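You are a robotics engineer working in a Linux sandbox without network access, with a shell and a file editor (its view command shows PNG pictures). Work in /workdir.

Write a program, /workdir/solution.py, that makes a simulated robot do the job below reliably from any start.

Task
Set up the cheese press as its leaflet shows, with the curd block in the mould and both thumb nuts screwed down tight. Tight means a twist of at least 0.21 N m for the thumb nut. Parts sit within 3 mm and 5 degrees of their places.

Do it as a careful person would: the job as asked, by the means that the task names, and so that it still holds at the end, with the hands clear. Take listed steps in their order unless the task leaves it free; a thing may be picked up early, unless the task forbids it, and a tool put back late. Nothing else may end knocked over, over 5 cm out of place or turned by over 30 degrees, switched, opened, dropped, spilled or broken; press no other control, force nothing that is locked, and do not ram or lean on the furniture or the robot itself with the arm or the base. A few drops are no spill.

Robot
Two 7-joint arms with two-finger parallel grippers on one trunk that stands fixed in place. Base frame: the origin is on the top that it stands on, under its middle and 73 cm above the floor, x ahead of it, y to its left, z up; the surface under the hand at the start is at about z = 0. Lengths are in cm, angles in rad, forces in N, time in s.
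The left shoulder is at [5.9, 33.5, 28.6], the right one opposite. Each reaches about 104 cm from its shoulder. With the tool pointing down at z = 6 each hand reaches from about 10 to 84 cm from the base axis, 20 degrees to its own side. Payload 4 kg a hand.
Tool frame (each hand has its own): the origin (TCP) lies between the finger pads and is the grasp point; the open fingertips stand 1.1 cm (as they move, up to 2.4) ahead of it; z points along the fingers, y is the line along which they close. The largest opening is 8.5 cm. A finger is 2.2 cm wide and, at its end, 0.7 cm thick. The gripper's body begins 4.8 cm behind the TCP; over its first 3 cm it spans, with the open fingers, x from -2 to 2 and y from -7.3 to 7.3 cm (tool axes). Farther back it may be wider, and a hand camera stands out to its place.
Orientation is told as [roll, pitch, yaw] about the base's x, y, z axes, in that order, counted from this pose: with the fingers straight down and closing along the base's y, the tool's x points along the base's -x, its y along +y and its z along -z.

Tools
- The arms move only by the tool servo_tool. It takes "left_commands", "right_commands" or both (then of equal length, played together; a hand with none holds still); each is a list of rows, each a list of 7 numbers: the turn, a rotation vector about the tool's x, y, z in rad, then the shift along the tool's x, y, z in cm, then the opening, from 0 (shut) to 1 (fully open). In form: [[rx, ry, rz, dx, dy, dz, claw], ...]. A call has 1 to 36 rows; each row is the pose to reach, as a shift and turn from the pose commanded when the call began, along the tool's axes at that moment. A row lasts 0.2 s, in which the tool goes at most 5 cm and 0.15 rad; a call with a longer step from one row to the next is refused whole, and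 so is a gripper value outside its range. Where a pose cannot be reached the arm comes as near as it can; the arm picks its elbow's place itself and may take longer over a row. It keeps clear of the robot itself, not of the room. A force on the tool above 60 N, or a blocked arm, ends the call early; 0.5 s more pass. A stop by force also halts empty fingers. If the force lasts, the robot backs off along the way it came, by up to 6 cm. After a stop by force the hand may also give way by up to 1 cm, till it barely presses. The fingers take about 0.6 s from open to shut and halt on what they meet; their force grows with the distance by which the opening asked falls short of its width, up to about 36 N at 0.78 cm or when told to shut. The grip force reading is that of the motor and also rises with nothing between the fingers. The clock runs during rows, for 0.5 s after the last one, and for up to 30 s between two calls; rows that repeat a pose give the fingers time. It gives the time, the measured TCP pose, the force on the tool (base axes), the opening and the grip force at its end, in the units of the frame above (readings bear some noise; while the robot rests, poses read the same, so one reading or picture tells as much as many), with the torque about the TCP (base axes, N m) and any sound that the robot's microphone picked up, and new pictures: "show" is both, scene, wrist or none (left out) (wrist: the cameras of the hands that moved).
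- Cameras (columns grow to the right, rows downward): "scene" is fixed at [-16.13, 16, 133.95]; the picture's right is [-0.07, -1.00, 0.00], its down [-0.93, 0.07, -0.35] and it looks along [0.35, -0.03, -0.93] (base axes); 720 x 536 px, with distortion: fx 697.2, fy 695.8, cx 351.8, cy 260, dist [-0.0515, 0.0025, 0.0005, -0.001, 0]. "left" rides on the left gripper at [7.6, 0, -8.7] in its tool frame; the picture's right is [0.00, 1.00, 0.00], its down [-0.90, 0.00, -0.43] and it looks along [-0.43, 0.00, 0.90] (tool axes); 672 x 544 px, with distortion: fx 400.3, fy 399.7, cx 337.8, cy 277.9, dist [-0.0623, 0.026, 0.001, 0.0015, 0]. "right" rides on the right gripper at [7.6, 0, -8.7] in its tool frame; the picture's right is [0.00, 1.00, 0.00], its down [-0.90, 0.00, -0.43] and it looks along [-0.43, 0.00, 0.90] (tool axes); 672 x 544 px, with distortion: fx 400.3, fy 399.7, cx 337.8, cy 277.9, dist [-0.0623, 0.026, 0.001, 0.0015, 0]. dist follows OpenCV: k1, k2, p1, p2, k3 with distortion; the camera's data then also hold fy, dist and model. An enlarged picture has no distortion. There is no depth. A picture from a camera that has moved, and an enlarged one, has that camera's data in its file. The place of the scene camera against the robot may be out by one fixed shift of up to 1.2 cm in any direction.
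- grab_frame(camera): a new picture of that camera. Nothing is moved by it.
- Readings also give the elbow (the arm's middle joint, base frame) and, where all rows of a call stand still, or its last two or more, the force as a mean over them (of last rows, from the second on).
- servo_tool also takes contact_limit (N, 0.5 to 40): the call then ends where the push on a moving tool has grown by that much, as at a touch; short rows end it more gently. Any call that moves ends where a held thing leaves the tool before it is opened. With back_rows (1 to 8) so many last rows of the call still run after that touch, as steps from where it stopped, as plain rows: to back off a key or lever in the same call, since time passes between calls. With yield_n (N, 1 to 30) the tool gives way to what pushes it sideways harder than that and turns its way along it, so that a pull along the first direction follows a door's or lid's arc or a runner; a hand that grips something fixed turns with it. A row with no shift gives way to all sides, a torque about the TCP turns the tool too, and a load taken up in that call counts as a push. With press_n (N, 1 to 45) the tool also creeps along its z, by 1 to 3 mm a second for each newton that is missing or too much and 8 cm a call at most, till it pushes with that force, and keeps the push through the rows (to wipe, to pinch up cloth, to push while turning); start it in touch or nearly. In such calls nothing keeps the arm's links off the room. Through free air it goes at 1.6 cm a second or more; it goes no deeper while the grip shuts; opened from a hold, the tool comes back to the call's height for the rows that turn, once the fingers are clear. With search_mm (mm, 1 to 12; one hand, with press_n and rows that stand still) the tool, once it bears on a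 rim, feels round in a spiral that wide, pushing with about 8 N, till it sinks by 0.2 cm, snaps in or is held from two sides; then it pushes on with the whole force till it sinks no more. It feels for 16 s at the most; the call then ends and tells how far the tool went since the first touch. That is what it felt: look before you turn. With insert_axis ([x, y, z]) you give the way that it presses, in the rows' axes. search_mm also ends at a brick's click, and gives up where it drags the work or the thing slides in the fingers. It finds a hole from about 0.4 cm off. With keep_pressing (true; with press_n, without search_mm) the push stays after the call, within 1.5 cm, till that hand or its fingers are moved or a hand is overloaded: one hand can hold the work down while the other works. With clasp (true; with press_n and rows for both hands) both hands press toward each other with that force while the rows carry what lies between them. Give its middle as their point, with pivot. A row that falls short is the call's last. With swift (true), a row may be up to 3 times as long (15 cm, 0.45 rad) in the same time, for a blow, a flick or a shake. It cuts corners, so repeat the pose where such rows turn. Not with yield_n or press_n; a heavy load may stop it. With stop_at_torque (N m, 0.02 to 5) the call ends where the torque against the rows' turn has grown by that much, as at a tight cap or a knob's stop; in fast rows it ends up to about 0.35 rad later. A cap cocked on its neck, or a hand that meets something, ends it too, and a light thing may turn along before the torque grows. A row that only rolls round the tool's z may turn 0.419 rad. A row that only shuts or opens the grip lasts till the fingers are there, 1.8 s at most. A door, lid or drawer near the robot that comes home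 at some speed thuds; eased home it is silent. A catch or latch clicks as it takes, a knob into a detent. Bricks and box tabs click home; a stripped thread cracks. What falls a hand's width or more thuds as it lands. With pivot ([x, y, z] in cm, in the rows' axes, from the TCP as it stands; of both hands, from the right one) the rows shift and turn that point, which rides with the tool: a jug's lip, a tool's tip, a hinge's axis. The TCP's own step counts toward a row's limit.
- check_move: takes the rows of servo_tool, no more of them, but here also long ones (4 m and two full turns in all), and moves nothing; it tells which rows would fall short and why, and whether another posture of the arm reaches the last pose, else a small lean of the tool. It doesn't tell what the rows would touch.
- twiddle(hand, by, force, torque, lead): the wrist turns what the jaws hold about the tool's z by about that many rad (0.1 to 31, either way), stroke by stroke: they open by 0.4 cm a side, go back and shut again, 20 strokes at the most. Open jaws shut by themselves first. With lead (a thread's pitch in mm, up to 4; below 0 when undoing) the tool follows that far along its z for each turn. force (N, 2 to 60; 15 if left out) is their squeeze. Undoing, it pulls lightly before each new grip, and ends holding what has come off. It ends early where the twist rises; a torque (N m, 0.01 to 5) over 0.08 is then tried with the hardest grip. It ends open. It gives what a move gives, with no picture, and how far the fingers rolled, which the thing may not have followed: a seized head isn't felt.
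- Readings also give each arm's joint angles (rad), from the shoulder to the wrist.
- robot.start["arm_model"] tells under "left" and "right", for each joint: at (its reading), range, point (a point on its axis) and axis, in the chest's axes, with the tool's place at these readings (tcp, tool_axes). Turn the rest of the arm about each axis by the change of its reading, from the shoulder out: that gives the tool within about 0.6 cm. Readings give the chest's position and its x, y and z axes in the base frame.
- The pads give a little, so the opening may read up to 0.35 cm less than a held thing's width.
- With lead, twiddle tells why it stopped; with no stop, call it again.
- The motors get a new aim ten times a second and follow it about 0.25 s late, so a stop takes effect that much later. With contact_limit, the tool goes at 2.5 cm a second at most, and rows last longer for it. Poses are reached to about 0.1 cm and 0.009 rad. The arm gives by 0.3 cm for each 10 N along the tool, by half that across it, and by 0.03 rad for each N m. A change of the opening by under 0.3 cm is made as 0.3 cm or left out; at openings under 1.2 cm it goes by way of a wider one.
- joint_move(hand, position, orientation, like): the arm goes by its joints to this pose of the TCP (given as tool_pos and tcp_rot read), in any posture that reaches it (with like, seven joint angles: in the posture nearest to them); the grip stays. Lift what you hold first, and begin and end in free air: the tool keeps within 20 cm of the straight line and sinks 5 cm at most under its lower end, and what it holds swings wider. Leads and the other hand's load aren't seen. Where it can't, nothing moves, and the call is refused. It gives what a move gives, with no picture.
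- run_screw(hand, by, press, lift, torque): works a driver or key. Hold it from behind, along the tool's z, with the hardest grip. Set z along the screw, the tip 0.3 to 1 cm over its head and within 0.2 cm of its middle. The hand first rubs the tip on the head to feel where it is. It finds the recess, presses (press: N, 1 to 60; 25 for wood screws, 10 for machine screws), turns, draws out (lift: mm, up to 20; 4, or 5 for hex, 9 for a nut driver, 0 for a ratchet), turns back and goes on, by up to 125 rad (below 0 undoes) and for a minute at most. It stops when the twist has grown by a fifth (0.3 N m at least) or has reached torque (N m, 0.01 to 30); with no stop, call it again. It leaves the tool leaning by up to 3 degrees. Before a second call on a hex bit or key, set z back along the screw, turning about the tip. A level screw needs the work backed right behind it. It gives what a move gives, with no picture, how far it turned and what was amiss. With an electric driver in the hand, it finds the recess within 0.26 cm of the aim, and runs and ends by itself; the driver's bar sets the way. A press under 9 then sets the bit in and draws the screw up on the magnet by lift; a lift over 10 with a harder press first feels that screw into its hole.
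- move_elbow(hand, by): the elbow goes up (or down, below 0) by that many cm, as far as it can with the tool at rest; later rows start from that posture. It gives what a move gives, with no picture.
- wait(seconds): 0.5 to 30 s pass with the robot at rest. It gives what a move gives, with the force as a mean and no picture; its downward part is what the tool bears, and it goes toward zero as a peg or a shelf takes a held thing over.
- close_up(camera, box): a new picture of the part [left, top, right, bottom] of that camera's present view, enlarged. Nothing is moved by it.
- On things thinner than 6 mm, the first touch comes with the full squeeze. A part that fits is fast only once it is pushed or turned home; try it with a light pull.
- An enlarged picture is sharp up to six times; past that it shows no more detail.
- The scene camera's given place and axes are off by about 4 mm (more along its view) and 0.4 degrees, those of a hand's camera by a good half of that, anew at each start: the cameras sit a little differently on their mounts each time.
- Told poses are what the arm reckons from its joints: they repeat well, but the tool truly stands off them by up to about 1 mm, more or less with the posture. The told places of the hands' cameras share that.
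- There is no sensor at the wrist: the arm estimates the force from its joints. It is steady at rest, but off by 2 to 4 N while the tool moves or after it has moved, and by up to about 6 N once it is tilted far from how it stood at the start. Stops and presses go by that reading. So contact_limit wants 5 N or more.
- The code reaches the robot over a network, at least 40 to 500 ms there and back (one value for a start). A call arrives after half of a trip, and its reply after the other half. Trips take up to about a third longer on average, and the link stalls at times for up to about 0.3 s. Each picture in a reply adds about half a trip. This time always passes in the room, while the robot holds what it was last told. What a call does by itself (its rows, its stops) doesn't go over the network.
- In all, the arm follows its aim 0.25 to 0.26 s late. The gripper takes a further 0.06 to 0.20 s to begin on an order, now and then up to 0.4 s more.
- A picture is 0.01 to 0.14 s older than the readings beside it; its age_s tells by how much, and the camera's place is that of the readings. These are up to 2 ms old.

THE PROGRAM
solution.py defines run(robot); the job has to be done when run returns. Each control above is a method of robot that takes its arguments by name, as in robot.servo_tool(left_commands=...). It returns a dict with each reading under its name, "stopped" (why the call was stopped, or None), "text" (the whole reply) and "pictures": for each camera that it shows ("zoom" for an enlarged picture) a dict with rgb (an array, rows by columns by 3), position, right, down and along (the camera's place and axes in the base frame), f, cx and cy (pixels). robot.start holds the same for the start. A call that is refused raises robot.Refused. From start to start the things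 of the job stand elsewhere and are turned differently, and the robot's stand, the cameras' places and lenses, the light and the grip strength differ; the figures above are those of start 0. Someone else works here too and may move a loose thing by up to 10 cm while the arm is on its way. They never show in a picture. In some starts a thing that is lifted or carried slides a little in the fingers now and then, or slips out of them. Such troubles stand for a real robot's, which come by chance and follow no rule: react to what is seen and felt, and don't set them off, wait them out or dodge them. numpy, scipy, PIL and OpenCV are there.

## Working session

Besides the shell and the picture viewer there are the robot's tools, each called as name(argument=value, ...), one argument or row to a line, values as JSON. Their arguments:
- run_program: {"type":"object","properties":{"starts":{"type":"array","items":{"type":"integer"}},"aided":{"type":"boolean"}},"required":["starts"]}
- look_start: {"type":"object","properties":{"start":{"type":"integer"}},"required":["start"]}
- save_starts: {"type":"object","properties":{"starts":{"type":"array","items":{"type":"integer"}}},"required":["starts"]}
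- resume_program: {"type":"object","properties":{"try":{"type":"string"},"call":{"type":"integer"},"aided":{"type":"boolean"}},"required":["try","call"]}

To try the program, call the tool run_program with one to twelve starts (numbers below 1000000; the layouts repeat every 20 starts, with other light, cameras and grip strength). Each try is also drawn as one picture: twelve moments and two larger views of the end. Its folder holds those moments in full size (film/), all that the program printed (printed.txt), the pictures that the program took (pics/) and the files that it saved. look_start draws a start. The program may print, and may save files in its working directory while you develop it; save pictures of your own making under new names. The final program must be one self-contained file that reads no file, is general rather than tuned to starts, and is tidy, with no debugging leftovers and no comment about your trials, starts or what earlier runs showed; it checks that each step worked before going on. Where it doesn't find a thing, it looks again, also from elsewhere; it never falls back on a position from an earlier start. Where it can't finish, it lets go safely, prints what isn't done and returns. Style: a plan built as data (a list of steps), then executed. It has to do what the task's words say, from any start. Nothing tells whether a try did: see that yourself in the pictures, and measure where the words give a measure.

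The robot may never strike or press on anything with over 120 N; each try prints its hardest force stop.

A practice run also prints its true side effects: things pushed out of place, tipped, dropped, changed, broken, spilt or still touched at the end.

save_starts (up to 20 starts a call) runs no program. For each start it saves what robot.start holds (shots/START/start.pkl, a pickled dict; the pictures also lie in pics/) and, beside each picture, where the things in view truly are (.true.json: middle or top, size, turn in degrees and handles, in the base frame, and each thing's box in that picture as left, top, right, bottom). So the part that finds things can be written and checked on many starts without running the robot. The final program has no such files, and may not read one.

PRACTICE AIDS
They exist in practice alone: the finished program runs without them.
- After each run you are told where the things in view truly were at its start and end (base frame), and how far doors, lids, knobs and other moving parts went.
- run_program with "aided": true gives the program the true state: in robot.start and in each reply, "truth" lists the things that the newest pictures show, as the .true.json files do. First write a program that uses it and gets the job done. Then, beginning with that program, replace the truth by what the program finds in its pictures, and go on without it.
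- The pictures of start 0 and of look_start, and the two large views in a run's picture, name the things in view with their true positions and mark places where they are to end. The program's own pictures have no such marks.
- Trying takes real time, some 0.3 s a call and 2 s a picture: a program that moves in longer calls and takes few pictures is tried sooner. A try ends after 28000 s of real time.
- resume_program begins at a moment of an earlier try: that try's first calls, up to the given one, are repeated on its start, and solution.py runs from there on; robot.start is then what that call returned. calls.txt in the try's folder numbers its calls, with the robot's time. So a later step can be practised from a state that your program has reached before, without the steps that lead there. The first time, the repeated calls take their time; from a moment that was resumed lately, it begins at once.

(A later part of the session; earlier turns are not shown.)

```bash
cd /workdir && cat src/g_plan.py src/h_scene.py
```

```text
# ------------------------------------------------------------------------------- choosing grasps

@dataclass(frozen=True)
class Grip:
    """How a kind of part is held: the fingertips stand at tip_height on it and stay above its ledge.

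    room and release are added to the opening for taking and letting go; offset is from the part's axis.
    """
    width: float
    tip_height: float
    ledge: float = 0.0
    room: float = 1.7
    release: float = 1.0
    offset: float = 0.0
    squeeze: float = 0.0


GRIPS = {
    DISH: Grip(0.3, 0.7, ledge=0.4, room=2.0, offset=4.85),
    STAND: Grip(7.3, 1.3, ledge=1.1, room=1.2, release=0.7),
    MOULD: Grip(6.2, 3.6),
    CURD: Grip(5.2, 2.9, squeeze=4.95),
    LID: Grip(2.0, 1.5, ledge=0.65),
    BLOCK: Grip(3.8, 2.0),
    BAR: Grip(3.2, 0.25),
    COLLAR: Grip(2.4, 0.2),
    NUT: Grip(3.2, 0.4),
}
LEANS = (0, 0.25, -0.25, 0.45, -0.45, 0.62, -0.62)
TIPPING_LEANS = (0.95, -0.95, 1.57, -1.57, 2.19, -2.19, 2.52, -2.52)
HOVER = 9.0


def grasp_pose(kind, lean, side=1):
    """The tool's pose in a part's frame, leaning about the line along which the fingers close."""
    grip = GRIPS[kind]
    rot = turn(UP * (0 if kind.round else np.pi / 2)) @ TOOL_DOWN @ turn(vec(0, lean, 0))
    if abs(np.cos(lean)) < 0.1:
        return Pose(UP * kind.height / 2, rot).backed(fingertip(grip.width) - 0.6)
    to_corner = np.clip(1.4 * rot[2, 0], -0.7, 0.7) * np.sign(rot[2, 2])
    height = max(grip.tip_height, grip.ledge + 0.2 + (1.12 - abs(to_corner)) * abs(rot[2, 0]))
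    touch = vec(0, side * grip.offset, height if abs(lean) < np.pi / 2 else kind.height - height)
    return Pose(touch - rot @ vec(to_corner, 0, fingertip(grip.width)), rot)


def same_poses(kind, pose, either_way_up=False):
    """The poses in which a part looks the same."""
    if kind.round:
        heading = np.arctan2(pose.axis[1], pose.axis[0]) if pose.tilt > 0.05 else 0.0
        pose = Pose(pose.pos, turn(turn_between(UP, pose.axis)) @ turn(UP * heading))
    poses = [pose @ level((0, 0, 0), spin) for spin in np.arange(0, 6.2, np.pi / 12 if kind.round else np.pi)]
    return poses + [spun @ Pose(UP * kind.height, turn(vec(0, np.pi, 0))) for spun in poses if either_way_up]


def same_pose_near(kind, pose, like):
    return min(same_poses(kind, pose, kind.reversible), key=like.angle_to)


@lru_cache(maxsize=None)
def hand_shape(opening):
    fingers = finger_solids(opening)
    skins = [solid.skin(0.8 if solid in fingers[:4] else 2.0) for solid in fingers + WRIST]
    return fingers + WRIST, np.vstack(skins)


class Room:
    """The things that a hand has to keep clear of. The soft ones may be brushed if need be."""

    def __init__(self, hard, soft, rods):
        self.hard, self.soft, self.rods, self.rod_skin = hard, soft, rods, rods.skin(0.7)

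    def gaps(self, tool, opening, load=None):
        """The distance from the hand, with the points of its load, to each hard thing and to the soft ones."""
        solids, skin = hand_shape(round(opening, 1))
        points = tool.out(skin if load is None else np.vstack([skin, load]))
        near = [body for body in self.hard if body.distance(tool.pos - np.outer((0, 12, 24), tool.axis)).min() < 16]
        to_rods = min(self.rods.distance(points).min(), Body(solids, tool).distance(self.rod_skin).min())
        return vec(to_rods, *(body.distance(points).min() for body in near)), self.soft.distance(points).min()

    def crowding(self, tool, opening):
        hard, soft = self.gaps(tool, opening)
        if hard.min() < 0.03:
            return np.inf
        return (np.maximum(1.3 - hard, 0) ** 2).sum() + 0.4 * max(1.5 - soft, 0)


@dataclass
class Transfer:
    """An arm, its grasp of a part, and the part's poses before and after."""
    cost: float
    arm: Arm = None
    grasp: Pose = None
    start: Pose = None
    target: Pose = None


def easiest(arm, grasp, poses, openings, room, shunned=(), rise=HOVER):
    """Of a part's poses, the one that an arm reaches most easily with a grasp, and its cost."""
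    options = []
    for pose in poses:
        tool = pose @ grasp
        if tool.axis[2] < -0.5:
            ways = [tool, tool.backed(HOVER), tool.shifted(UP * rise)]
            strain = max(arm.strain(way) for way in ways)
            if strain < 1:
                cost = 1.5 * strain ** 2 + 0.4 * (np.pi - tool.tilt) + 0.15 * abs(arm.posture(tool)[0][6]) / np.pi
                cost += 0.004 * norm(tool.pos - arm.pose.pos) + 0.03 * tool.angle_to(arm.pose)
                cost += sum(side == arm.side and tool.near(failed, 3, 0.3) for side, failed in shunned)
                options.append((cost, pose, ways))
    best = np.inf, None
    for cost, pose, ways in sorted(options, key=lambda option: option[0]):
        if cost < best[0]:
            cost += max(room.crowding(ways[0], opening) for opening in openings)
        if cost < best[0]:
            cost += 0.3 * max(room.crowding(way, max(openings)) for way in [*ways[1:], ways[0].shifted(UP * rise / 2)])
        best = min(best, (cost, pose), key=lambda option: option[0])
    return best


def plan_transfer(arms, kind, pose, targets, room, shunned, leans=None):
    """The easiest way to take a part from its pose to one of the targets."""
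    grip, best = GRIPS[kind], Transfer(np.inf)
    starts, ends = same_poses(kind, pose, kind.reversible), [end for target in targets for end in same_poses(kind, target)]
    for lean, arm, side in product(leans or LEANS + TIPPING_LEANS * kind.rolls, arms, (1, -1) if grip.offset else (1,)):
        grasp, cost = grasp_pose(kind, lean, side), 0.8 * abs(np.sin(lean))
        if cost < best.cost:
            effort, start = easiest(arm, grasp, starts, (grip.width, grip.width + grip.room), room, shunned)
            cost += effort
        if cost < best.cost:
            effort, target = easiest(arm, grasp, ends, (grip.width, grip.width + grip.release), room, shunned, rise=14)
            cost += effort
        if cost < best.cost:
            best = Transfer(cost, arm, grasp, start, target)
    return best


# ---------------------------------------------------------------------------- keeping track of things

SURE = 0.7
SETTLED = (0.3, 0.3, 0.01, 1e-3, 1e-3, 3e-4)


@dataclass(frozen=True)
class Seat:
    """Where a part belongs, from the base's origin.

    Its underside ends at height, first meets the guide at mouth, and is let go drop above its end.
    It may be set off the guide's middle by play.
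    """
    height: float
    mouth: float
    guide: Kind = BASE
    play: float = 0.0
    y: float = 0.0
    drop: float = 0.05


@dataclass(eq=False)
class Part:
    """One thing, the views that show it where it lies now, and its seat once it is there."""
    kind: Kind
    pose: Pose
    views: list = field(default_factory=list)
    seat: Seat = None

    @property
    def body(self):
        return self.kind.at(self.pose)

    @property
    def middle(self):
        return self.kind.middle(self.pose)


def around(point, reach):
    return point[:2] - reach, point[:2] + reach


def find_bench(views):
    """The bench and the pose of the base on it; also takes each camera's colour cast from the board."""
    for spot in islice(likely_spots(BOARD, views, [], WORKSPACE, lambda points: 0), 1):
        bench = Bench(sight(BOARD, spot.at_height(0), views, [], reach=2).body)
        top = bench.board.skin(2)
        top = top[top[:, 2] > 0.7 * BOARD_TOP]
        for eye in {view.eye for view in views}:
            tints = np.vstack([view.tints(top[view.sees(top)]) for view in views if view.eye is eye]) + eye.cast
            blue = tints[tints[:, 1] > tints[:, 0] + 0.3]
            if len(blue) > 10:
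                eye.cast = (np.median(blue, 0) - BOARD.tint) * (1, 1, 0)
        base = bench.search(BASE, views, bench.screens)
        if base:
            return bench, base.body.pose
    return None


class Scene:
    """The bench, the base and the other parts, as last seen."""

    def __init__(self, bench, base_pose):
        self.bench, self.base = bench, Part(BASE, base_pose)
        self.parts, self.rests = [self.base], []

    def add(self, part):
        self.parts.append(part)
        if part.kind is BAR and part.pose.pos[2] > BOARD_TOP + REST_HEIGHT / 2:
            self.rests.append(Body(BAR_RESTS, part.pose))

    def loose(self, kind):
        return next(part for part in self.parts if part.kind is kind and not part.seat)

    def seated(self, seat):
        return next(part for part in self.parts if part.seat is seat)

    def guide(self, seat):
        return next(part for part in self.parts if part.kind is seat.guide)

    def bodies(self, but=None):
        return [*self.bench.screens, *(part.body for part in self.parts if part is not but)]

    def room(self, but=None):
        slab, rods = (Body(solids, self.base.pose) for solids in (BASE.solids[:5], BASE.solids[5:]))
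        parts = [part.body for part in self.parts if part not in (but, self.base)]
        return Room([TABLE, self.bench.board, *self.bench.screens, *self.rests, slab, *parts], self.bench.clutter, rods)

    def home(self, seat):
        """The pose of a part in its seat: on the base's axis, as far as its guide leaves it free."""
        pose = self.base.pose @ level((0, seat.y, seat.height))
        astray = (self.guide(seat).pose.pos - self.base.pose.pos) * (1, 1, 0)
        return pose.shifted(unit(astray) * max(norm(astray) - seat.play, 0))

    def free_spots(self, part, count):
        """Places on the board with much room round them, near the part."""
        board = self.bench.board
        spots = board.pose.out(np.array([(x, y, BOARD_TOP) for x in np.arange(-10, 9, 2) for y in np.arange(-28, 29, 2)]))
        gaps = np.min([body.distance(spots + UP) for body in self.bodies(but=part) + self.rests], 0) - part.kind.radius
        merits = np.minimum(gaps, 11) - 0.05 * norm(spots - part.middle)
        merits[(gaps < 1.5) | (self.bench.inset(spots) < part.kind.radius + 1.5)] = -np.inf
        while count and np.isfinite(merits.max()):
            best, count = spots[merits.argmax()], count - 1
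            merits[norm(spots - best) < 10] = -np.inf
            yield level(best)

    def move_base(self, pose):
        change = pose @ self.base.pose.inverse()
        for part in self.parts:
            if part.seat or part is self.base:
                part.pose = change @ part.pose

    def follow_press(self, view, seat):
        """Measure the base again, and then what guides a part into the seat."""
        others = self.bodies(but=self.base)
        seen = fit(self.base.body, [view], others, SETTLED, 0.5)
        if seen.score < CONVINCING:
            raise Trouble("the base is not where it was")
        self.move_base(seen.body.pose)
        if seat.guide is not BASE:
            self.follow_seated(self.guide(seat), view)
        elif seat.y:
            top = self.base.pose @ level((0, seat.y, ROD_TOP))
            seen = fit(Body(ROD_END, top), [view], others, SETTLED, 0.35)
            if seen.score > CONVINCING:
                self.move_base(self.base.pose.shifted(seen.body.pose.pos - top.pos))

    def follow_seated(self, part, view):
        """Measure a part in the press again; tells whether the view bears it out."""
        seen = sight(part.kind, part.pose, [view], self.bodies(but=part), SETTLED, 0.3)
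        if seen.score > CONVINCING:
            part.pose = seen.body.pose
        return seen.score > CONVINCING

    def follow(self, part, views, reach=14):
        """Find a loose part in new views, where it was or near by; tells whether it was found."""
        kind, others = part.kind, self.bodies(but=part)
        seen = sight(kind, part.pose, views, others)
        if seen.score < SURE:
            moved = self.bench.search(kind, views, others, around(part.middle, reach))
            seen = moved if moved and moved.evidence > seen.evidence else seen
        if seen.score < CONVINCING:
            return False
        middle = kind.middle(seen.body.pose)
        part.views = part.views * bool(norm(middle - part.middle) < 0.7) + views
        kept = sight(kind, seen.body.pose, best_views(part.views, middle, others) or views, others)
        anew = self.bench.identify(kind, level(middle, seen.body.pose.yaw), part.views, others)
        part.pose = (kept if kept.evidence > anew.evidence + 0.07 * kept.extent else anew).body.pose
        return True

    def refresh(self, view, but):
        """Follow the loose parts that the view should show in full but does not."""
        for part in self.parts:
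            if not part.seat and part not in (but, self.base):
                others = self.bodies(but=part)
                if view.sees(part.body.skin(1.0), others).all() and sight(part.kind, part.pose, [view], others).score < CONVINCING:
                    self.follow(part, [view])
```

```bash
cd /workdir && cat src/i_job.py src/j_run.py
```

```text
# -------------------------------------------------------------------------------------- the job

TRIES = 8
TOUCH = 6.0
TORQUE = 0.32
SNUG = (0.3, 0.2, 0.03, 1e-3, 1e-3, 0.005)
SLID = (1.5, 0.2, 1.0, 0.03, 0.3, 0.02)
FEELERS = [np.zeros(3)] * 2 + [0.17 * way for way in compass(4)] + [0.32 * way for way in compass(6)]
LOOKOUTS = (
    {"left": (high_pose(33, 54, -90), high_pose(33, 34, -90)), "right": (high_pose(33, -28, 90), high_pose(33, -8, 90))},
    {"left": (high_pose(48, 40, 180), high_pose(45, 20, 90)), "right": (high_pose(48, -15, 180), high_pose(45, -5, -90))},
)


def poses_over(arm, point):
    """Poses from which a hand's camera sees a point from three sides."""
    away = unit((point - arm.shoulder) * (1, 1, 0))
    for yaw in np.radians((-90, 170, 70)) * arm.handed:
        rot = tool_rotation(yaw)
        upright = Pose(vec(*point[:2], 27) + 2 * rot[:, 0], rot)
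        yield upright if arm.strain(upright) < 1 else Pose(upright.pos - 9 * away, turn(0.3 * np.cross(away, UP)) @ rot)


class Job:
    """The actions that the steps of the plan name. One arm works while the other stands aside."""

    def __init__(self, robot):
        self.link = Link(robot)
        self.arms = [Arm(self.link, side) for side in PARKED]
        self.arm, self.scene, self.shunned = self.arms[0], None, []
        self.part, self.load, self.in_hand = None, None, None

    # -- moving and looking

    def travel(self, goal):
        """Take the working hand to a pose, crossing as low as the things on the way allow."""
        arm = self.arm
        here, room = arm.pose, self.scene.room(but=self.load)
        load = self.load.kind.at(self.in_hand).skin(0.8) if self.load else None

        def corners(height):
            return [end.at_height(max(end.pos[2], height)) for end in (here, goal)]

        def cost(height):
            first, last = corners(height)
            way = [first, *arm.route(first, [last], 2.0)]
            gaps = [room.gaps(pose, max(arm.opening, arm.width), load) for pose in way]
            gap = min(min(hard.min(), soft + 1.5) for hard, soft in gaps)
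            return 0.02 * height + 2 * max(0, 2.3 - gap) + 2 * max(0, max(map(arm.strain, way)) - 0.9)

        if here.near(goal, 1.0, 0.1):
            arm.go(goal)
        else:
            arm.go(*corners(min(np.arange(min(here.pos[2], goal.pos[2]), HIGH + 2.5, 2.5), key=cost)), goal)
        arm.settle(goal)

    def park(self):
        arm, goal = self.arm, self.arm.parked
        if not arm.pose.near(goal, 2, 0.2):
            if self.scene:
                self.travel(goal)
            else:
                arm.go(arm.pose.at_height(HIGH), goal)
        if abs(arm.read("joint angles")[2]) > 0.6:
            arm.unfold(goal)

    def work_with(self, arm):
        """Move the other arm out of the way; also straighten an elbow that has wandered."""
        if arm is not self.arm or abs(arm.read("joint angles")[2]) > 0.9:
            self.park()
        self.arm = arm

    def look_from(self, lookouts):
        views = []
        for arm in self.arms:
            for pose in lookouts[arm.side]:
                self.work_with(arm)
                arm.go(arm.pose.at_height(HIGH), pose)
                views.append(arm.look())
        return views

    def look_over(self, arm, point):
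        self.work_with(arm)
        room, views = self.scene.room(), []
        for pose in poses_over(arm, point):
            if arm.strain(pose) < 1.2 and room.gaps(pose, arm.opening)[0].min() > 2:
                self.travel(pose)
                views.append(arm.look())
        return views

    def find(self, kind, views, but=None):
        """The pose of a part in the views; while they do not show it, more are taken and added to them."""
        lookouts = list(LOOKOUTS)
        while True:
            found = self.scene.bench.search(kind, views, self.scene.bodies(but))
            if found:
                return found.body.pose
            if not lookouts:
                raise Trouble(f"the {kind.name} was not found")
            views += self.look_from(lookouts.pop(0))

    def find_again(self, part):
        """Look for a part round its last place, then everywhere."""
        arm = min(self.arms, key=lambda arm: abs(norm(part.middle - arm.shoulder) - 48) - 8 * (arm is self.arm))
        views = self.look_over(arm, part.middle)
        if not (views and self.scene.follow(part, views, reach=22)):
            views += self.look_from(LOOKOUTS[0])
            part.pose, part.views = self.find(part.kind, views, but=part), views

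    # -- handling one part

    def choose(self, part, seat):
        """A transfer into the seat, or else one to a free spot from where that is easier; and which it is."""
        kind, room = part.kind, self.scene.room(but=part)
        home = self.scene.home(seat).shifted(UP * seat.drop)

        def plan(pose, target):
            return plan_transfer(self.arms, kind, pose, [target], room, self.shunned)

        direct = plan(part.pose, home)
        if direct.arm:
            return direct, True
        spots = list(self.scene.free_spots(part, 2))
        relays = [(spot, home) for spot in spots]
        tipped = [(self.scene.bench.resting(kind, spot, axis), spot) for spot in spots for axis in compass(8) * kind.rolls]
        for options in (relays, tipped):
            pairs = [(plan(part.pose, stage), stage, goal) for stage, goal in options]
            costs = [first.cost + plan(stage, goal).cost if first.arm else np.inf for first, stage, goal in pairs]
            if min(costs, default=np.inf) < np.inf:
                return pairs[np.argmin(costs)][0], False
        raise Trouble(f"no hand can take the {kind.name} where it lies")

    def holds(self):
        width = GRIPS[self.load.kind].width
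        return max(0.5 * width, width - 0.45) < self.arm.width < width + 0.3 and self.arm.read("grasp_force") > 1.5

    def take(self, part, transfer):
        """Grip a part and lift it. Gives False if it no longer lies as the transfer was planned."""
        arm, kind, grip = transfer.arm, part.kind, GRIPS[part.kind]
        self.work_with(arm)
        arm.opening = min(grip.width + grip.room, MAX_OPENING)
        self.shunned.append((arm.side, transfer.start @ transfer.grasp))
        self.travel((transfer.start @ transfer.grasp).backed(HOVER))
        view = arm.look()
        if not self.scene.follow(part, [view]):
            raise Trouble(f"the {kind.name} is not where it was")
        self.scene.refresh(view, but=part)
        start = same_pose_near(kind, part.pose, transfer.start)
        tool = start @ transfer.grasp
        if not start.near(transfer.start, 1.0, 0.2) or np.isinf(self.scene.room(but=part).crowding(tool, arm.opening)):
            self.shunned.pop()
            return False
        arm.go(tool.backed(kind.height + 1))
        arm.move(tool, step=0.25, contact_limit=TOUCH + 2)
        if not arm.pose.near(tool, 0.3, 0.05):
            raise Trouble(f"the fingers met something on their way to the {kind.name}")
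        arm.settle(tool)
        seen = fit(part.body, [arm.look()], self.scene.bodies(but=part), FLAT, 0.7)
        if seen.score < CONVINCING or norm(kind.middle(seen.body.pose) - part.middle) > 0.5:
            raise Trouble(f"the {kind.name} is not between the fingers")
        arm.set_opening(grip.squeeze)
        self.load, self.in_hand, part.views = part, transfer.grasp.inverse(), []
        if not self.holds():
            raise Trouble(f"the {kind.name} was not gripped well")
        arm.go(tool.shifted(UP * 3), step=1.0)
        self.shunned.pop()
        return True

    def watch_load(self):
        """Take a picture and measure in it how the load sits in the hand."""
        part, view, tool = self.load, self.arm.look(), self.arm.pose
        snug, slid = (fit(part.kind.at(tool @ self.in_hand), [view], self.scene.bodies(but=part), leeway, reach, tool.rot)
                      for leeway, reach in ((SNUG, 0.4), (SLID, 1.0)))
        seen = slid if slid.score > snug.score + 0.07 and not slid.body.pose.near(snug.body.pose, 0.3, 0.09) else snug
        if not self.holds() or seen.score < CONVINCING:
            raise Trouble(f"the {part.kind.name} has slipped")
        part.pose, self.in_hand = seen.body.pose, tool.inverse() @ seen.body.pose
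        return view

    def tool_for(self, target):
        return target @ self.in_hand.inverse()

    def lower(self, target, entry):
        """Lower the load gently from a height over its target; gives how far it stayed above it."""
        tool = self.tool_for(target)
        if self.arm.strain(tool) > 1.2 or self.scene.room(but=self.load).gaps(tool, self.arm.width)[0].min() < -0.15:
            raise Trouble(f"the {self.load.kind.name} sits badly in the hand")
        self.arm.go(tool.shifted(UP * entry), step=1.0)
        self.arm.settle(tool.shifted(UP * entry))
        self.arm.move(tool, step=0.1, contact_limit=TOUCH)
        return self.arm.pose.pos[2] - tool.pos[2]

    def let_go(self):
        arm, part = self.arm, self.load
        part.pose, self.load = arm.pose @ self.in_hand, None
        arm.set_opening(GRIPS[part.kind].width + GRIPS[part.kind].release)
        arm.go(arm.pose.backed(HOVER), step=1.5)

    def put_down(self, target):
        self.travel(self.tool_for(target).shifted(UP * 3))
        self.watch_load()
        self.lower(target.shifted(UP * 0.03), 1.0)
        self.let_go()

    def insert(self, seat, like):
        """Line the load up with its guide by sight and lower it; where it catches, feel round."""
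        scene, part, entry = self.scene, self.load, seat.mouth - seat.height - seat.drop

        def target():
            return same_pose_near(part.kind, scene.home(seat), like).shifted(UP * seat.drop)

        for offset in FEELERS:
            self.travel(self.tool_for(target()).shifted(UP * (entry + 4)))
            scene.follow_press(self.watch_load(), seat)
            if self.lower(target().shifted(offset), entry + 0.6) < 0.3:
                self.watch_load()
                if part.pose.near(target(), 0.5, 0.12):
                    return self.let_go()
            self.arm.go(self.tool_for(target()).shifted(offset + UP * (entry + 4)), step=0.5)
        raise Trouble(f"the {part.kind.name} does not go in")

    def confirm(self, part, seat):
        """Check by sight that a part sits in its seat."""
        scene, view = self.scene, self.arm.look()
        part.pose = scene.home(seat)
        scene.follow_press(view, seat)
        part.pose = home = scene.home(seat)
        if not scene.follow_seated(part, view) or not part.pose.near(home, 0.35, 0.1):
            raise Trouble(f"the {part.kind.name} is not in its place")
        part.seat = seat

    def free_hand(self):
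        """Set down whatever is held, and back away."""
        arm, part = self.arm, self.load
        if part and self.holds():
            room, grip, held = self.scene.room(but=part), GRIPS[part.kind], arm.pose @ self.in_hand
            places = [pose for spot in self.scene.free_spots(part, 3) for axis in (UP, held.axis)
                      for pose in same_poses(part.kind, self.scene.bench.resting(part.kind, spot, axis))]
            _, target = easiest(arm, self.in_hand.inverse(), places, [grip.width + grip.release], room)
            if target is None:
                raise Trouble(f"there is no place to set the {part.kind.name} down")
            self.put_down(target)
        elif part:
            part.pose, self.load = self.scene.bench.resting(part.kind, level((arm.pose @ self.in_hand).pos), UP), None
            arm.set_opening(arm.width + 1.5)
        arm.move(arm.pose.backed(5), step=1.0)

    # -- the nuts

    def reach_nut(self, nut):
        """Bring open jaws round a nut on its rod, in line with the rod."""
        scene, grip = self.scene, GRIPS[NUT]
        transfer = plan_transfer(self.arms, NUT, nut.pose, [nut.pose], scene.room(but=nut), [], leans=[0])
        if not transfer.arm:
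            raise Trouble("no hand can turn the thumb nut")
        self.work_with(transfer.arm)
        self.arm.opening = grip.width + grip.room
        self.travel((transfer.start @ transfer.grasp).backed(5))
        view = self.arm.look()
        scene.follow_press(view, nut.seat)
        guess = scene.home(nut.seat).at_height(nut.pose.pos[2])
        seen = fit(NUT.at(guess), [view], scene.bodies(but=nut), (0.02, 0.02, 0.5, 1e-3, 1e-3, 1e-3), 0.7)
        if seen.score < CONVINCING:
            raise Trouble("the thumb nut is not on its rod")
        nut.pose = guess if seen.body.pose.near(guess, 0.35, 1) else guess.at_height(seen.body.pose.pos[2])
        tool = Pose(nut.pose.pos, transfer.start.rot) @ transfer.grasp
        self.arm.go(tool.backed(2))
        self.arm.move(tool, step=0.2, contact_limit=TOUCH + 2)
        self.arm.settle(tool)

    def twist(self, nut, angle):
        """Screw a nut down by an angle or until it is tight; gives the angle turned, and whether it is tight."""
        arm = self.arm
        reply = self.link.call("twiddle", hand=arm.side, by=float(angle), force=15, torque=TORQUE, lead=10 * PITCH)
        arm.opening, rolled = arm.width, abs(reply["fingers rolled"])
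        nut.pose = nut.pose.shifted(-UP * PITCH * rolled / (2 * np.pi))
        arm.go(arm.pose.backed(5), step=1.0)
        return rolled, "torque" in (reply["stopped"] or "")

    # -- the steps

    def survey(self, kinds):
        for arm in self.arms:
            arm.go(arm.pose.at_height(HIGH))
            arm.unfold(arm.parked)
        views = []
        for lookouts in LOOKOUTS:
            views += self.look_from(lookouts)
            found = find_bench(views)
            if found:
                break
        else:
            raise Trouble("the base of the press was not found")
        self.scene = scene = Scene(*found)
        for arm in self.arms[::-1]:
            views += self.look_over(arm, scene.base.pose.pos)
            scene.move_base(calibrate(scene.base.body, [view for view in views if view.eye is arm.eye], arm.eye).pose)
        for kind in kinds:
            scene.add(Part(kind, self.find(kind, views), list(views)))

    def stack(self, kind, seat):
        self.part = part = self.scene.loose(kind)
        for _ in range(TRIES):
            transfer, direct = self.choose(part, seat)
            if not self.take(part, transfer):
                continue
            if direct:
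                self.insert(seat, transfer.target)
                return self.confirm(part, seat)
            self.put_down(transfer.target)
        raise Trouble(f"the {kind.name} could not be brought to its place")

    def run_down(self, seat, height):
        """Screw a nut down until it is just short of its final height, so that the bar stays level."""
        nut = self.scene.seated(seat)
        for _ in range(TRIES):
            self.reach_nut(nut)
            angle = (nut.pose.pos[2] - self.scene.base.pose.pos[2] - height) / PITCH * 2 * np.pi
            if angle < 1 or self.twist(nut, min(angle, 13))[1]:
                return self.arm.go(self.arm.pose.at_height(nut.pose.pos[2] + 8), step=1.0)
        raise Trouble("the thumb nut does not run down its rod")

    def tighten(self, seats):
        """Tighten the nuts in turn until neither gives any more."""
        firm = 0
        for seat in seats * TRIES:
            nut = self.scene.seated(seat)
            self.reach_nut(nut)
            rolled, tight = self.twist(nut, 2 * np.pi)
            firm = firm + 1 if tight and rolled < 0.5 else int(tight)
            if firm == len(seats):
                return
        raise Trouble("the thumb nuts do not come tight")

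    def stand_clear(self):
        self.park()

    def recover(self):
        """After a trouble: empty the hand, and look again for the base and for the part in work."""
        self.free_hand()
        if self.scene:
            base = self.scene.base
            views = self.look_over(self.arm, base.pose.pos)
            seen = sight(BASE, base.pose, views, self.scene.bodies(but=base))
            self.scene.move_base(seen.body.pose if seen.score > CONVINCING else self.find(BASE, views, but=base))
            if self.part and not self.part.seat:
                self.find_again(self.part)

    def perform(self, step):
        for attempt in range(TRIES):
            try:
                if attempt:
                    self.recover()
                return step.action(self, *step.arguments)
            except Trouble as trouble:
                print(f"{step.name}: {trouble}")
        raise Trouble(f"{TRIES} tries failed")


# ------------------------------------------------------------------------------------- the plan

@dataclass(frozen=True)
class Step:
    name: str
    action: object
    arguments: tuple = ()


NUT_SEATS = [Seat(17.05, ROD_TOP, y=y) for y in RODS]
NUT_NEARLY_DOWN = 16.36

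PLAN = [
    Step("find the parts", Job.survey, ((BAR, DISH, STAND, MOULD, LID, NUT, NUT, CURD, BLOCK, COLLAR, COLLAR),)),
    Step("whey dish between the pins of the base", Job.stack, (DISH, Seat(SLAB_TOP, 3.8))),
    Step("draining stand into the dish", Job.stack, (STAND, Seat(3.4, 4.8, DISH, play=0.07))),
    Step("mould into the stand", Job.stack, (MOULD, Seat(3.9, 5.8, STAND, play=0.07))),
    Step("curd block into the mould", Job.stack, (CURD, Seat(3.9, 9.5, MOULD, drop=3.0))),
    Step("lid onto the curd", Job.stack, (LID, Seat(7.9, 9.5, MOULD))),
    Step("pressing block over the lid's knob", Job.stack, (BLOCK, Seat(9.5, 10.7, LID, play=0.05))),
    Step("cross bar over the rods", Job.stack, (BAR, Seat(13.5, ROD_TOP))),
    *(Step("collar onto a rod", Job.stack, (COLLAR, Seat(15.1, ROD_TOP, y=y, drop=0.2))) for y in RODS),
    *(Step("thumb nut onto a rod", Job.stack, (NUT, seat)) for seat in NUT_SEATS),
    *(Step("run a thumb nut down", Job.run_down, (seat, NUT_NEARLY_DOWN)) for seat in NUT_SEATS),
    Step("tighten both thumb nuts", Job.tighten, (NUT_SEATS[::-1],)),
    Step("take the hands clear", Job.stand_clear),
]


def run(robot):
    job = Job(robot)
    for number, step in enumerate(PLAN):
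        try:
            job.perform(step)
        except Trouble as trouble:
            print(f"Stopped, as {trouble}. Not done: {'; '.join(left.name for left in PLAN[number:])}.")
            return
    print("The cheese press is set up and both thumb nuts are tight.")
```

```bash
cd /workdir && cat dev/probe.py dev/ev.py dev/lib0.py dev/common.py; ls runs; cat runs/022_start0/log.txt | tail -70
```

```text
# ---- development probe
import time as _time
_N={'whey dish':'whey dish','draining stand':'draining stand','mould':'cheese mould','curd block':'curd block','lid':'mould lid','pressing block':'pressing block','cross bar':'cross bar','collar':'spacer collar','thumb nut':'thumb nut','base':'cheese press base'}
_S=dict(truth=[],n=0,job=None,sights=[],seen={})
_log=open('log.txt','w')
def _p(*a):
    j=_S['job']; print(f"[{_S['n']} t{j.link.readings['time']:.0f}]",*a,file=_log,flush=True)
_r=lambda v,n=2:np.round(v,n).tolist()
_call=Link.call
def _c(self,control,**kw):
    r=_call(self,control,**kw); _S['n']+=1
    if control=='grab_frame':
        _S['truth']=r.get('truth',[]); _S['pic']=_S['n']
    if r.get('stopped'): _p('  STOP',control,r['stopped'][:90],'F',r.get(_S['job'].arm.side+'_force'))
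    if 'out of reach' in r.get('text',''): _p('  REACH',[l[:200] for l in r['text'].split('\n') if 'out of reach' in l],r[_S['job'].arm.side+'_joint angles'])
    if r.get('sound') or 'sound' in r.get('text',''): _p('  SOUND',[l for l in r['text'].split('\n') if 'sound' in l])
    return r
Link.call=_c
def _err(part):
    T=[t for t in _S['truth'] if t['name']==_N[part.kind.name] and 'tilt' in t]
    s=f"{part.kind.name} at {_r(part.middle,1)} tilt {np.degrees(part.pose.tilt):.0f}"
    if T:
        t=min(T,key=lambda t:norm(part.middle-t['centre'])); s+=f" err {_r(part.middle-t['centre'])} ttilt {t['tilt']}"
        if not part.kind.round: s+=f" dyaw {(np.degrees(part.pose.yaw)-t['yaw']-90+90)%180-90:.1f}"
    return s
_fit=fit; _sight=sight; _ev=[]
def fit(body,*a,**k):
    s=_fit(body,*a,**k); _S['sights'].append([body.pose,s,None]); return s
def sight(*a,**k):
    s=_sight(*a,**k); _S['sights'][-1][2]=s.score; return s
def _sc(n=4): return ' '.join(f"{s.score:.2f}{'' if c is None or c>s.score-.01 else '(%.2f)'%c}/{s.extent}/{norm(s.body.pose.pos-p.pos):.2f}" for p,s,c in _S['sights'][:n])+(f' +{len(_S["sights"])-n}' if len(_S['sights'])>n else '')
_look=Arm.look
def _l(self):
    import pickle
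    v=_look(self); j=_S['job']; T=lambda p:(p.pos,p.rot)
    if j.scene:
        _ev.append(dict(call=_S['n'],side=self.side,tool=T(self.pose),w=self.read('grip_width'),seat=T(self.eye.seat),cast=self.eye.cast,truth=_S['truth'],board=T(j.scene.bench.board.pose),
            parts=[(p.kind.name,T(p.pose),bool(p.seat)) for p in j.scene.parts],load=j.scene.parts.index(j.load) if j.load else None,in_hand=T(j.in_hand) if j.load else None,by=__import__('sys')._getframe(1).f_code.co_name))
        pickle.dump(_ev,open('events.pkl','wb'))
    return v
Arm.look=_l
def _wrap(cls,name,after):
    f=getattr(cls,name)
    def g(self,*a,**k):
        keep=_S['sights']; _S['sights']=[]
        try: r=f(self,*a,**k)
        except Trouble as e:
            if not getattr(e,'told',0): _p('TROUBLE in',name,e,_sc()); e.told=1
            raise
        after(self,r,*a); _S['sights']=keep; return r
    setattr(cls,name,g)
_init=Job.__init__
def _i(self,robot): _S['job']=self; _init(self,robot)
Job.__init__=_i
_D=lambda x:int(round(np.degrees(x)))
def _tr(T):
    a,b=T.start@T.grasp,T.target@T.grasp
    return f"{T.arm.side} cost {T.cost:.1f} yaw {_D(split_rotation(a.rot)[0])}>{_D(split_rotation(b.rot)[0])} lean {180-_D(a.tilt)}>{180-_D(b.tilt)} to {_r(T.target.pos,1)}"
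_wrap(Job,'survey',lambda s,r,*a:_p('survey',[(_r(x.eye.seat.pos),_r(x.eye.cast)) for x in s.arms],'; '.join(f"{p.kind.name} {_r(p.middle,1)} t{_D(p.pose.tilt)}" for p in s.scene.parts)))
_wrap(Job,'choose',lambda s,r,part,seat:_p('CHOOSE',part.kind.name,_tr(r[0]),'direct' if r[1] else 'RELAY'))
_wrap(Job,'take',lambda s,r,part,T:_p(' take',r,'w',s.arm.read('grip_width'),s.arm.read('grasp_force'),_sc(1),'j3',s.arm.read('joint angles')[2]))
_wrap(Job,'watch_load',lambda s,r:_p('  load',_err(s.load),_sc()))
_wrap(Job,'lower',lambda s,r,*a:_p(f'  lower left {r:.2f} F',s.arm.read('force')))
_wrap(Job,'confirm',lambda s,r,part,seat:_p(' confirm',_err(part),'off',_r(part.pose.pos-s.scene.home(seat).pos)))
_wrap(Job,'reach_nut',lambda s,r,nut:_p(' reach',s.arm.side,_err(nut),_sc()))
_wrap(Job,'twist',lambda s,r,nut,ang:_p(f' twist {ang:.1f}',r))
_wrap(Job,'find_again',lambda s,r,part:_p(' found again',_err(part)))
_wrap(Job,'free_hand',lambda s,r:_p(' hand freed'))
_wrap(Scene,'follow',lambda s,r,part,*a:_p('  follow',r,_err(part),_sc(2)))
_wrap(Scene,'follow_press',lambda s,r,v,seat:_p('  base',_err(s.base).split('err')[-1],_sc()))
_wrap(Scene,'follow_seated',lambda s,r,part,v:_p('  seated',r,_err(part),_sc()))
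PLAN=[replace(step,action=getattr(Job,step.action.__name__)) for step in PLAN]
import sys; sys.path.insert(0,'/workdir/dev')
from common import *
S=loadsrc('abcdefghi')
KN={k.name:k for k in (S.BASE,*S.GRIPS)}
TN={'whey dish':'whey dish','draining stand':'draining stand','mould':'cheese mould','curd block':'curd block','lid':'mould lid','pressing block':'pressing block','cross bar':'cross bar','collar':'spacer collar','thumb nut':'thumb nut','base':'cheese press base'}
class Ev:
    def __init__(s,d,f,run):
        s.__dict__.update(d); s.file=f; s.run=run; P=lambda t:S.Pose(*t)
        s.tool=P(d['tool']); s.parts=[S.Part(KN[n],P(p),[],seat or None) for n,p,seat in d['parts']]
        s.scene=S.Scene(S.Bench(S.BOARD.at(P(d['board']))),s.parts[0].pose); s.scene.parts=s.parts; s.scene.base=s.parts[0]
        if s.load is not None: s.load=s.parts[s.load]; s.in_hand=P(s.in_hand); s.load.pose=s.tool@s.in_hand
        s._v=None
    @property
    def view(s):
        if s._v is None: s._v=S.View(pic(s.file),S.Eye(S.Pose(*s.seat),s.cast),[S.Body(S.finger_solids(s.w),s.tool)])
        return s._v
    def true(s,kind,near):
        T=[t for t in s.truth if t['name']==TN[kind.name] and 'tilt' in t]
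        return min(T,key=lambda t:S.norm(near-t['centre'])) if T else None
def events(run):
    run=glob.glob(f'/workdir/runs/{run}*')[0] if not run.startswith('/') else run
    fs=sorted(glob.glob(run+'/pics/*_left.png')+glob.glob(run+'/pics/*_right.png'),key=lambda f:int(os.path.basename(f).split('_')[0]))
    fs=[f for f in fs if not os.path.basename(f).startswith('000')]
    E=pickle.load(open(run+'/events.pkl','rb'))
    return [Ev(d,f,os.path.basename(run)) for d,f in zip(E,fs[len(fs)-len(E):])]
import numpy as np, time, pickle
from scipy.spatial.transform import Rotation as Rot
R0=np.diag([-1.,1,-1])
def rpy(r=0,p=0,y=0): return Rot.from_euler('xyz',[r,p,y],degrees=True).as_matrix()@R0
class Bot:
    def __init__(s,robot):
        s.robot=robot; s.r=robot.start; s.claw={h:min(1,s.r[h+'_grip_width']/8.5) for h in('left','right')}; s.truth=s.r.get('truth',[])
    def take(s,r):
        if 'left_tool_pos' in r: s.r=r
        if r.get('truth'): s.truth=r['truth']
        return r
    def pose(s,h): return np.array(s.r[h+'_tool_pos']), Rot.from_euler('xyz',s.r[h+'_tcp_rot']).as_matrix()@R0
    def move(s,h,p=None,R=None,claw=None,step=3,hold=1,**kw):
        p0,Ra=s.pose(h)
        if claw is not None: s.claw[h]=claw
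        p=p0 if p is None else np.array(p,float); R=Ra if R is None else R
        def split(M):
            t=M[:,2]; ax=np.cross([0,0,-1],t); sw=ax/max(np.linalg.norm(ax),1e-9)*np.arccos(np.clip(-t[2],-1,1))
            Y=Rot.from_rotvec(-sw).as_matrix()@M@R0; return sw,np.arctan2(Y[1,0],Y[0,0])
        (sa,ya),(sb,yb)=split(Ra),split(R); sg=1 if h=='left' else -1
        az=lambda q: np.arctan2(q[1]-33*sg,q[0]-6)
        dy=(yb-ya+np.pi)%(2*np.pi)-np.pi
        if abs(dy)>0.1 or np.linalg.norm((p-p0)[:2])>3:
            dy=min((dy+k*2*np.pi for k in(-1,0,1)),key=lambda d:abs(s.r[h+'_joint angles'][6]-sg*(d-(az(p)-az(p0)))))
        n=int(max(np.linalg.norm(p-p0)/step,(abs(dy)+np.linalg.norm(sb-sa))/0.14))+1
        path=[(p0+(p-p0)*u,Rot.from_rotvec(sa+(sb-sa)*u).as_matrix()@Rot.from_rotvec([0,0,ya+dy*u]).as_matrix()@R0) for u in [min(k,n)/n for k in range(1,n+1+hold)]]
        show=kw.pop('show',None)
        while path:
            part,path=path[:36],path[36:]
            rows=[list(Rot.from_matrix(Ra.T@M).as_rotvec())+list(Ra.T@(q-p0))+[s.claw[h]] for q,M in part]
            if show and not path: kw['show']=show
            r=s.take(s.robot.servo_tool(**{h+'_commands':rows},**kw)); p0,Ra=part[-1]
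            if r['stopped']: break
        return r
    def say(s,h,tag=''):
        r=s.r; print(tag,r['time'],r[h+'_tool_pos'],r[h+'_tcp_rot'],'F',r[h+'_force'],'T',r[h+'_wrist_torque'],'w',r[h+'_grip_width'],r[h+'_grasp_force'],r['stopped'] or '')
    def extra(s):
        print('   |',' | '.join(l for l in s.r['text'].split('\n') if not l.startswith(('left_','right_','chest','time'))))
    def things(s,n): return [t for t in s.truth if t['name']==n]
    def zoom(s,cam,pic,P,rad):
        v=np.array(P)-pic['position']; z=v@pic['along']; u=pic['cx']+pic['f']*(v@pic['right'])/z; w=pic['cy']+pic['f']*(v@pic['down'])/z; r=rad*pic['f']/z
        H,W=pic['rgb'].shape[:2]
        return s.robot.close_up(camera=cam,box=[int(max(0,u-r)),int(max(0,w-r)),int(min(W,u+r)),int(min(H,w+r))])
    def aim(s,h,P,R,dist,up=3.,**kw):
        cam=R@np.array([7.6,0,-8.7]); al=R@np.array([-.43,0,.9]); dn=R@np.array([-.9,0,-.43])
        return s.move(h,np.array(P)-cam-al*dist+dn*up,R,hold=2,show='wrist',**kw)['pictures'][h]
def tip(w): return 2.47-5.715+np.sqrt(5.715**2-(w/2-0.49)**2)
class Bot2(Bot):
    def tr(b,*n): print('    truth',[(t['name'],t['centre'],t['yaw'],t['tilt']) for t in b.truth if t['name'] in n])
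    def down(b,h,z,step=0.1,lim=6,**kw):
        p,R=b.pose(h); r=b.move(h,[p[0],p[1],z],step=step,contact_limit=lim,hold=0,**kw); b.say(h,'  down'); return r
    def up(b,h,z,**kw):
        p,R=b.pose(h); b.move(h,[p[0],p[1],z],**kw)
    def grip(b,h,w,**kw): b.move(h,claw=w/8.5,hold=3,**kw); b.say(h,'  grip')
    def say(s,h,tag=''):
        r=s.r; print(tag,r['time'],r[h+'_tool_pos'],r[h+'_tcp_rot'],'F',r[h+'_force'],'T',r[h+'_wrist_torque'][2],'w',r[h+'_grip_width'],r[h+'_grasp_force'],(r['stopped'] or '')[:40])
    def pick(b,h,xy,ztip,w,yaw,wopen=None,squeeze=0):
        R=rpy(0,0,yaw); z=ztip+tip(w)
        b.move(h,[*xy,26],R,claw=(wopen or min(8.5,w+1.6))/8.5)
        b.move(h,[*xy,z+7],R,hold=2,show='wrist')
        b.move(h,[*xy,z],R,step=1.5); b.move(h,[*xy,z],R)
        b.grip(h,squeeze); b.up(h,z+4,show='wrist'); b.say(h,'lifted')
        return z
    def place(b,h,xy,z,yaw,w,n,zhi=28,over=2.4,deep=0.8):
        R=rpy(0,0,yaw); b.up(h,zhi); b.move(h,[*xy,zhi],R); b.move(h,[*xy,z+5],R,hold=2,show='wrist'); b.tr(n)
        b.move(h,[*xy,z+over],R); b.down(h,z-deep,show='wrist'); b.tr(n)
        b.grip(h,w); b.up(h,zhi,show='both'); b.tr(n)
import sys,json,glob,os,pickle,numpy as np,cv2
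from PIL import Image
def loadsrc(names=None):
    g={}
    import types
    m=types.ModuleType('sol'); sys.modules['sol']=m
    src=''.join(open(f).read() for f in sorted(glob.glob('/workdir/src/*.py')) if names is None or os.path.basename(f)[0] in names)
    open('/tmp/sol_all.py','w').write(src)
    exec(compile(src,'/tmp/sol_all.py','exec'),m.__dict__); return m
def pic(path):
    path=path.replace('.png','')
    d=json.load(open(path+'.json')); d['rgb']=np.array(Image.open(path+'.png').convert('RGB')); return d
def overlay(view,bodies,others=(),k=1,col=(255,0,0),img=None,sp=None):
    im=cv2.resize(np.clip(view.image,0,255).astype(np.uint8),None,fx=k,fy=k,interpolation=cv2.INTER_CUBIC) if img is None else img
    for b in bodies:
        p,t=b.outline(view.camera.pos,sp or 6/view.scale(b.pose.pos)/k)
        if not len(p): continue
        p=p[view.sees(p,others)]
        for u in view.project(p): cv2.circle(im,(int(round(((u[0]+.5)*k-.5)*16)),int(round(((u[1]+.5)*k-.5)*16))),14,col,-1,cv2.LINE_AA,4)
    return im
def sheet(ims,out,cols,w,rot=False):
    ims=[cv2.resize(i,(w,int(w*i.shape[0]/i.shape[1])),interpolation=cv2.INTER_AREA) for i in ims]
    h=max(i.shape[0] for i in ims); M=np.zeros((h*((len(ims)+cols-1)//cols),w*cols,3),np.uint8)
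    for k,i in enumerate(ims):
        if rot: i=i[::-1,::-1]
        M[k//cols*h:k//cols*h+i.shape[0],k%cols*w:k%cols*w+w]=i
    Image.fromarray(M).save(out)
002_start3
003_start0
004_start0
005_start3
006_start18
007_start18
008_start18
009_start18
010_start18
011_start18
012_start1
012_start16
013_start20
013_start21
013_start22
013_start23
013_start24
013_start25
013_start26
013_start27
013_start28
013_start29
014_start31
014_start35
014_start36
014_start38
014_start47
015_start19
016_start19
017_start19
018_start19
019_start19
020_start19
021_start19
022_start0
[185 t437]   base  [-0.01, -0.07, -7.83] ttilt 0 dyaw -0.0 1.00/95/0.02
[189 t453]   lower left -0.02 F [-1.1, 1.2, 1.3]
[190 t453]   load cross bar at [40.5, 14.0, 15.3] tilt 0 err [0.03, 0.06, 0.01] ttilt 0 dyaw -0.1 0.94/94/0.01 0.90/94/0.01
[193 t457]   base  [-0.03, -0.08, -7.83] ttilt 0 dyaw -0.0 0.86/260/0.02
[193 t457]   seated True cross bar at [40.5, 13.9, 15.3] tilt 0 err [0.03, -0.01, -0.01] ttilt 0 dyaw -0.0 0.93(0.58)/166/0.08
[193 t457]  confirm cross bar at [40.5, 13.9, 15.3] tilt 0 err [0.03, -0.01, -0.01] ttilt 0 dyaw -0.0 off [0.06, -0.06, 0.0]
[193 t457] CHOOSE collar right cost 2.9 yaw -120>-60 lean 14>14 to [40.5, 6.8, 16.3] direct
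[196 t465]   follow True collar at [29.4, -6.6, 1.6] tilt 0 err [-0.06, -0.08, -0.01] ttilt 0 0.98/62/0.12 0.86/175/0.03 +2
[196 t465]   follow False thumb nut at [17.2, -6.8, 0.7] tilt 0 err [-0.08, -0.01, -0.05] ttilt 0 0.95(0.35)/62/0.07 0.95(0.35)/62/0.42 +18
[202 t474]  take True w 2.28 36.0 0.95(0.35)/62/0.07 +2 j3 -0.707
[205 t480]   load collar at [40.6, 6.7, 24.2] tilt 0 err [0.09, -0.07, 0.0] ttilt 0 0.84/56/0.06 0.84/56/0.13
[205 t480]   base  [0.02, -0.09, -7.83] ttilt 0 dyaw -0.0 0.82/119/0.03 0.81/61/0.01
[209 t492]   lower left -0.02 F [1.5, 1.2, 1.2]
[210 t492]   load collar at [40.6, 6.7, 16.9] tilt 0 err [0.06, -0.06, -0.02] ttilt 0 0.91/43/0.05 0.60/82/1.39
[213 t496]   base  [-0.01, -0.06, -7.83] ttilt 0 dyaw -0.0 0.78/130/0.05 0.71/47/0.01
[213 t496]   seated True collar at [40.5, 6.8, 16.7] tilt 0 err [-0.01, -0.04, 0.0] ttilt 0 0.77/30/0.01
[213 t496]  confirm collar at [40.5, 6.8, 16.7] tilt 0 err [-0.01, -0.04, 0.0] ttilt 0 off [-0.0, -0.01, -0.0]
[213 t496] CHOOSE collar left cost 3.2 yaw 165>165 lean 14>14 to [40.5, 21.2, 16.3] direct
[218 t515]   follow True collar at [13.6, -1.0, 0.6] tilt 0 err [-0.04, 0.05, -0.01] ttilt 0 0.95/61/0.04 0.94/171/0.01 +2
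[224 t524]  take True w 2.4 35.7 0.82/96/0.06 +2 j3 -0.784
[227 t529]   load collar at [40.3, 21.3, 24.0] tilt 1 err [-0.23, 0.07, -0.24] ttilt 0 0.67/63/0.02 0.80/70/0.38
[227 t529]   base  [-0.02, -0.0, -7.83] ttilt 0 dyaw -0.0 0.75/240/0.12 0.74/62/0.06
[230 t535]   STOP servo_tool stopped in row 13 (left hand): the force on the tool changed by as much as was asked; the  F [1.0, -2.1, 0.5]
[230 t535]   lower left 2.97 F [1.0, -2.1, 0.5]
[234 t540]   load collar at [40.5, 21.2, 24.3] tilt 0 err [-0.34, 0.11, -0.23] ttilt 1 0.79/65/0.03 0.79/65/0.03
[234 t540]   base  [-0.05, 0.02, -7.83] ttilt 0 dyaw -0.0 0.75/251/0.08 0.73/62/0.05
[237 t546]   STOP servo_tool stopped in row 13 (left hand): the force on the tool changed by as much as was asked; the  F [1.4, -1.2, 0.4]
[237 t546]   lower left 2.96 F [1.4, -1.2, 0.4]
[241 t551]   load collar at [40.4, 21.2, 24.2] tilt 0 err [-0.27, 0.11, -0.22] ttilt 1 0.82/69/0.03 0.79/68/0.03
[241 t551]   base  [-0.03, 0.02, -7.83] ttilt 0 dyaw -0.0 0.76/249/0.04 0.74/62/0.05
[244 t557]   STOP servo_tool stopped in row 14 (left hand): the force on the tool changed by as much as was asked; the  F [1.1, -1.2, -0.1]
[244 t557]   lower left 3.04 F [1.1, -1.2, -0.1]
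[248 t562]   load collar at [40.5, 21.2, 24.2] tilt 0 err [-0.33, 0.13, -0.23] ttilt 1 0.85/68/0.03 0.81/66/0.04
[248 t562]   base  [0.0, 0.04, -7.83] ttilt 0 dyaw -0.0 0.75/252/0.07 0.71/62/0.07
[251 t568]   STOP servo_tool stopped in row 13 (left hand): the force on the tool changed by as much as was asked; the  F [1.9, -1.8, 0.0]
[251 t568]   lower left 2.97 F [1.9, -1.8, 0.0]
[255 t572]   load collar at [40.6, 21.2, 24.2] tilt 0 err [-0.24, 0.12, -0.27] ttilt 1 0.81/67/0.01 0.77/67/0.02
[255 t572]   base  [0.18, -0.01, -7.77] ttilt 0 dyaw -0.0 0.69/254/0.15 0.72/64/0.34
[258 t580]   STOP servo_tool stopped in row 20 (left hand): the force on the tool changed by as much as was asked; the  F [0.6, -2.0, 0.5]
[258 t580]   lower left 2.32 F [0.6, -2.0, 0.5]
[262 t585]   load collar at [40.7, 21.1, 24.9] tilt 0 err [-0.3, 0.15, -0.21] ttilt 1 0.81/67/0.02 0.81/67/0.03
[262 t585] TROUBLE in follow_press the base is not where it was 0.36/246/0.24
[265 t590]   load collar at [41.1, 36.2, 4.6] tilt 0 err [-0.23, 0.12, -0.21] ttilt 0 0.75/68/0.01 0.76/69/0.01
[268 t595]   lower left -0.04 F [1.3, -2.4, -1.3]
[271 t601]  hand freed
[308 t688]  hand freed
[345 t775]  hand freed
[377 t851]  hand freed
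[421 t950]   follow True collar at [41.1, 36.1, 1.6] tilt 0 err [-0.06, 0.09, -0.01] ttilt 0 0.92/137/0.16 0.92/137/0.00 +2
[421 t950]  found again collar at [41.1, 36.1, 1.6] tilt 0 err [-0.06, 0.09, -0.01] ttilt 0
[421 t950] CHOOSE collar right cost 3.9 yaw -105>117 lean 26>4 to [32.4, -58.9, 20.7] direct
[426 t972] TROUBLE in take the right hand fell short by 2.2 cm 
[427 t973]  hand freed
[456 t1031]   follow True collar at [41.1, 36.1, 1.6] tilt 0 err [-0.07, 0.09, -0.01] ttilt 0 0.93/138/0.01 0.92/184/0.00 +2
[456 t1031]  found again collar at [41.1, 36.1, 1.6] tilt 0 err [-0.07, 0.09, -0.01] ttilt 0
[456 t1031] CHOOSE collar left cost 2.1 yaw 120>165 lean 14>14 to [33.6, 4.8, 19.4] direct
[461 t1048]   follow True collar at [41.1, 36.1, 1.6] tilt 0 err [-0.08, 0.09, -0.01] ttilt 0 0.90/61/0.02 0.92/200/0.01 +2
[467 t1056]  take True w 2.4 35.7 0.75/95/0.05 j3 -0.747
[470 t1062]   load collar at [33.5, 4.9, 27.0] tilt 1 err [-0.25, 0.09, -0.21] ttilt 0 0.67/68/0.06 0.79/70/0.29
[470 t1062] TROUBLE in follow_press the base is not where it was 0.13/228/0.37
[473 t1068]   load collar at [41.0, 20.1, 4.6] tilt 0 err [-0.18, 0.08, -0.19] ttilt 0 0.80/72/0.02 0.84/72/0.09
[476 t1073]   lower left 0.02 F [1.6, -0.5, -1.8]
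[479 t1079]  hand freed
[514 t1161]  hand freed
[538 t1220]   follow True collar at [41.2, 20.1, 1.6] tilt 0 err [-0.04, 0.09, -0.01] ttilt 0 0.91/139/0.20 0.91/139/0.00 +2
[538 t1220]  found again collar at [41.2, 20.1, 1.6] tilt 0 err [-0.04, 0.09, -0.01] ttilt 0
[538 t1220] CHOOSE collar left cost 2.9 yaw 45>0 lean 36>36 to [62.9, 9.6, 23.4] direct
[545 t1245]   follow True collar at [41.2, 20.1, 1.6] tilt 0 err [-0.03, 0.09, -0.01] ttilt 0 0.89/61/0.03 0.89/198/0.02 +2
[547 t1248]   STOP servo_tool stopped in row 3 (left hand): the force on the tool changed by as much as was asked; the c F [-0.4, -1.6, 2.8]
[547 t1248] TROUBLE in take the fingers met something on their way to the collar 
```

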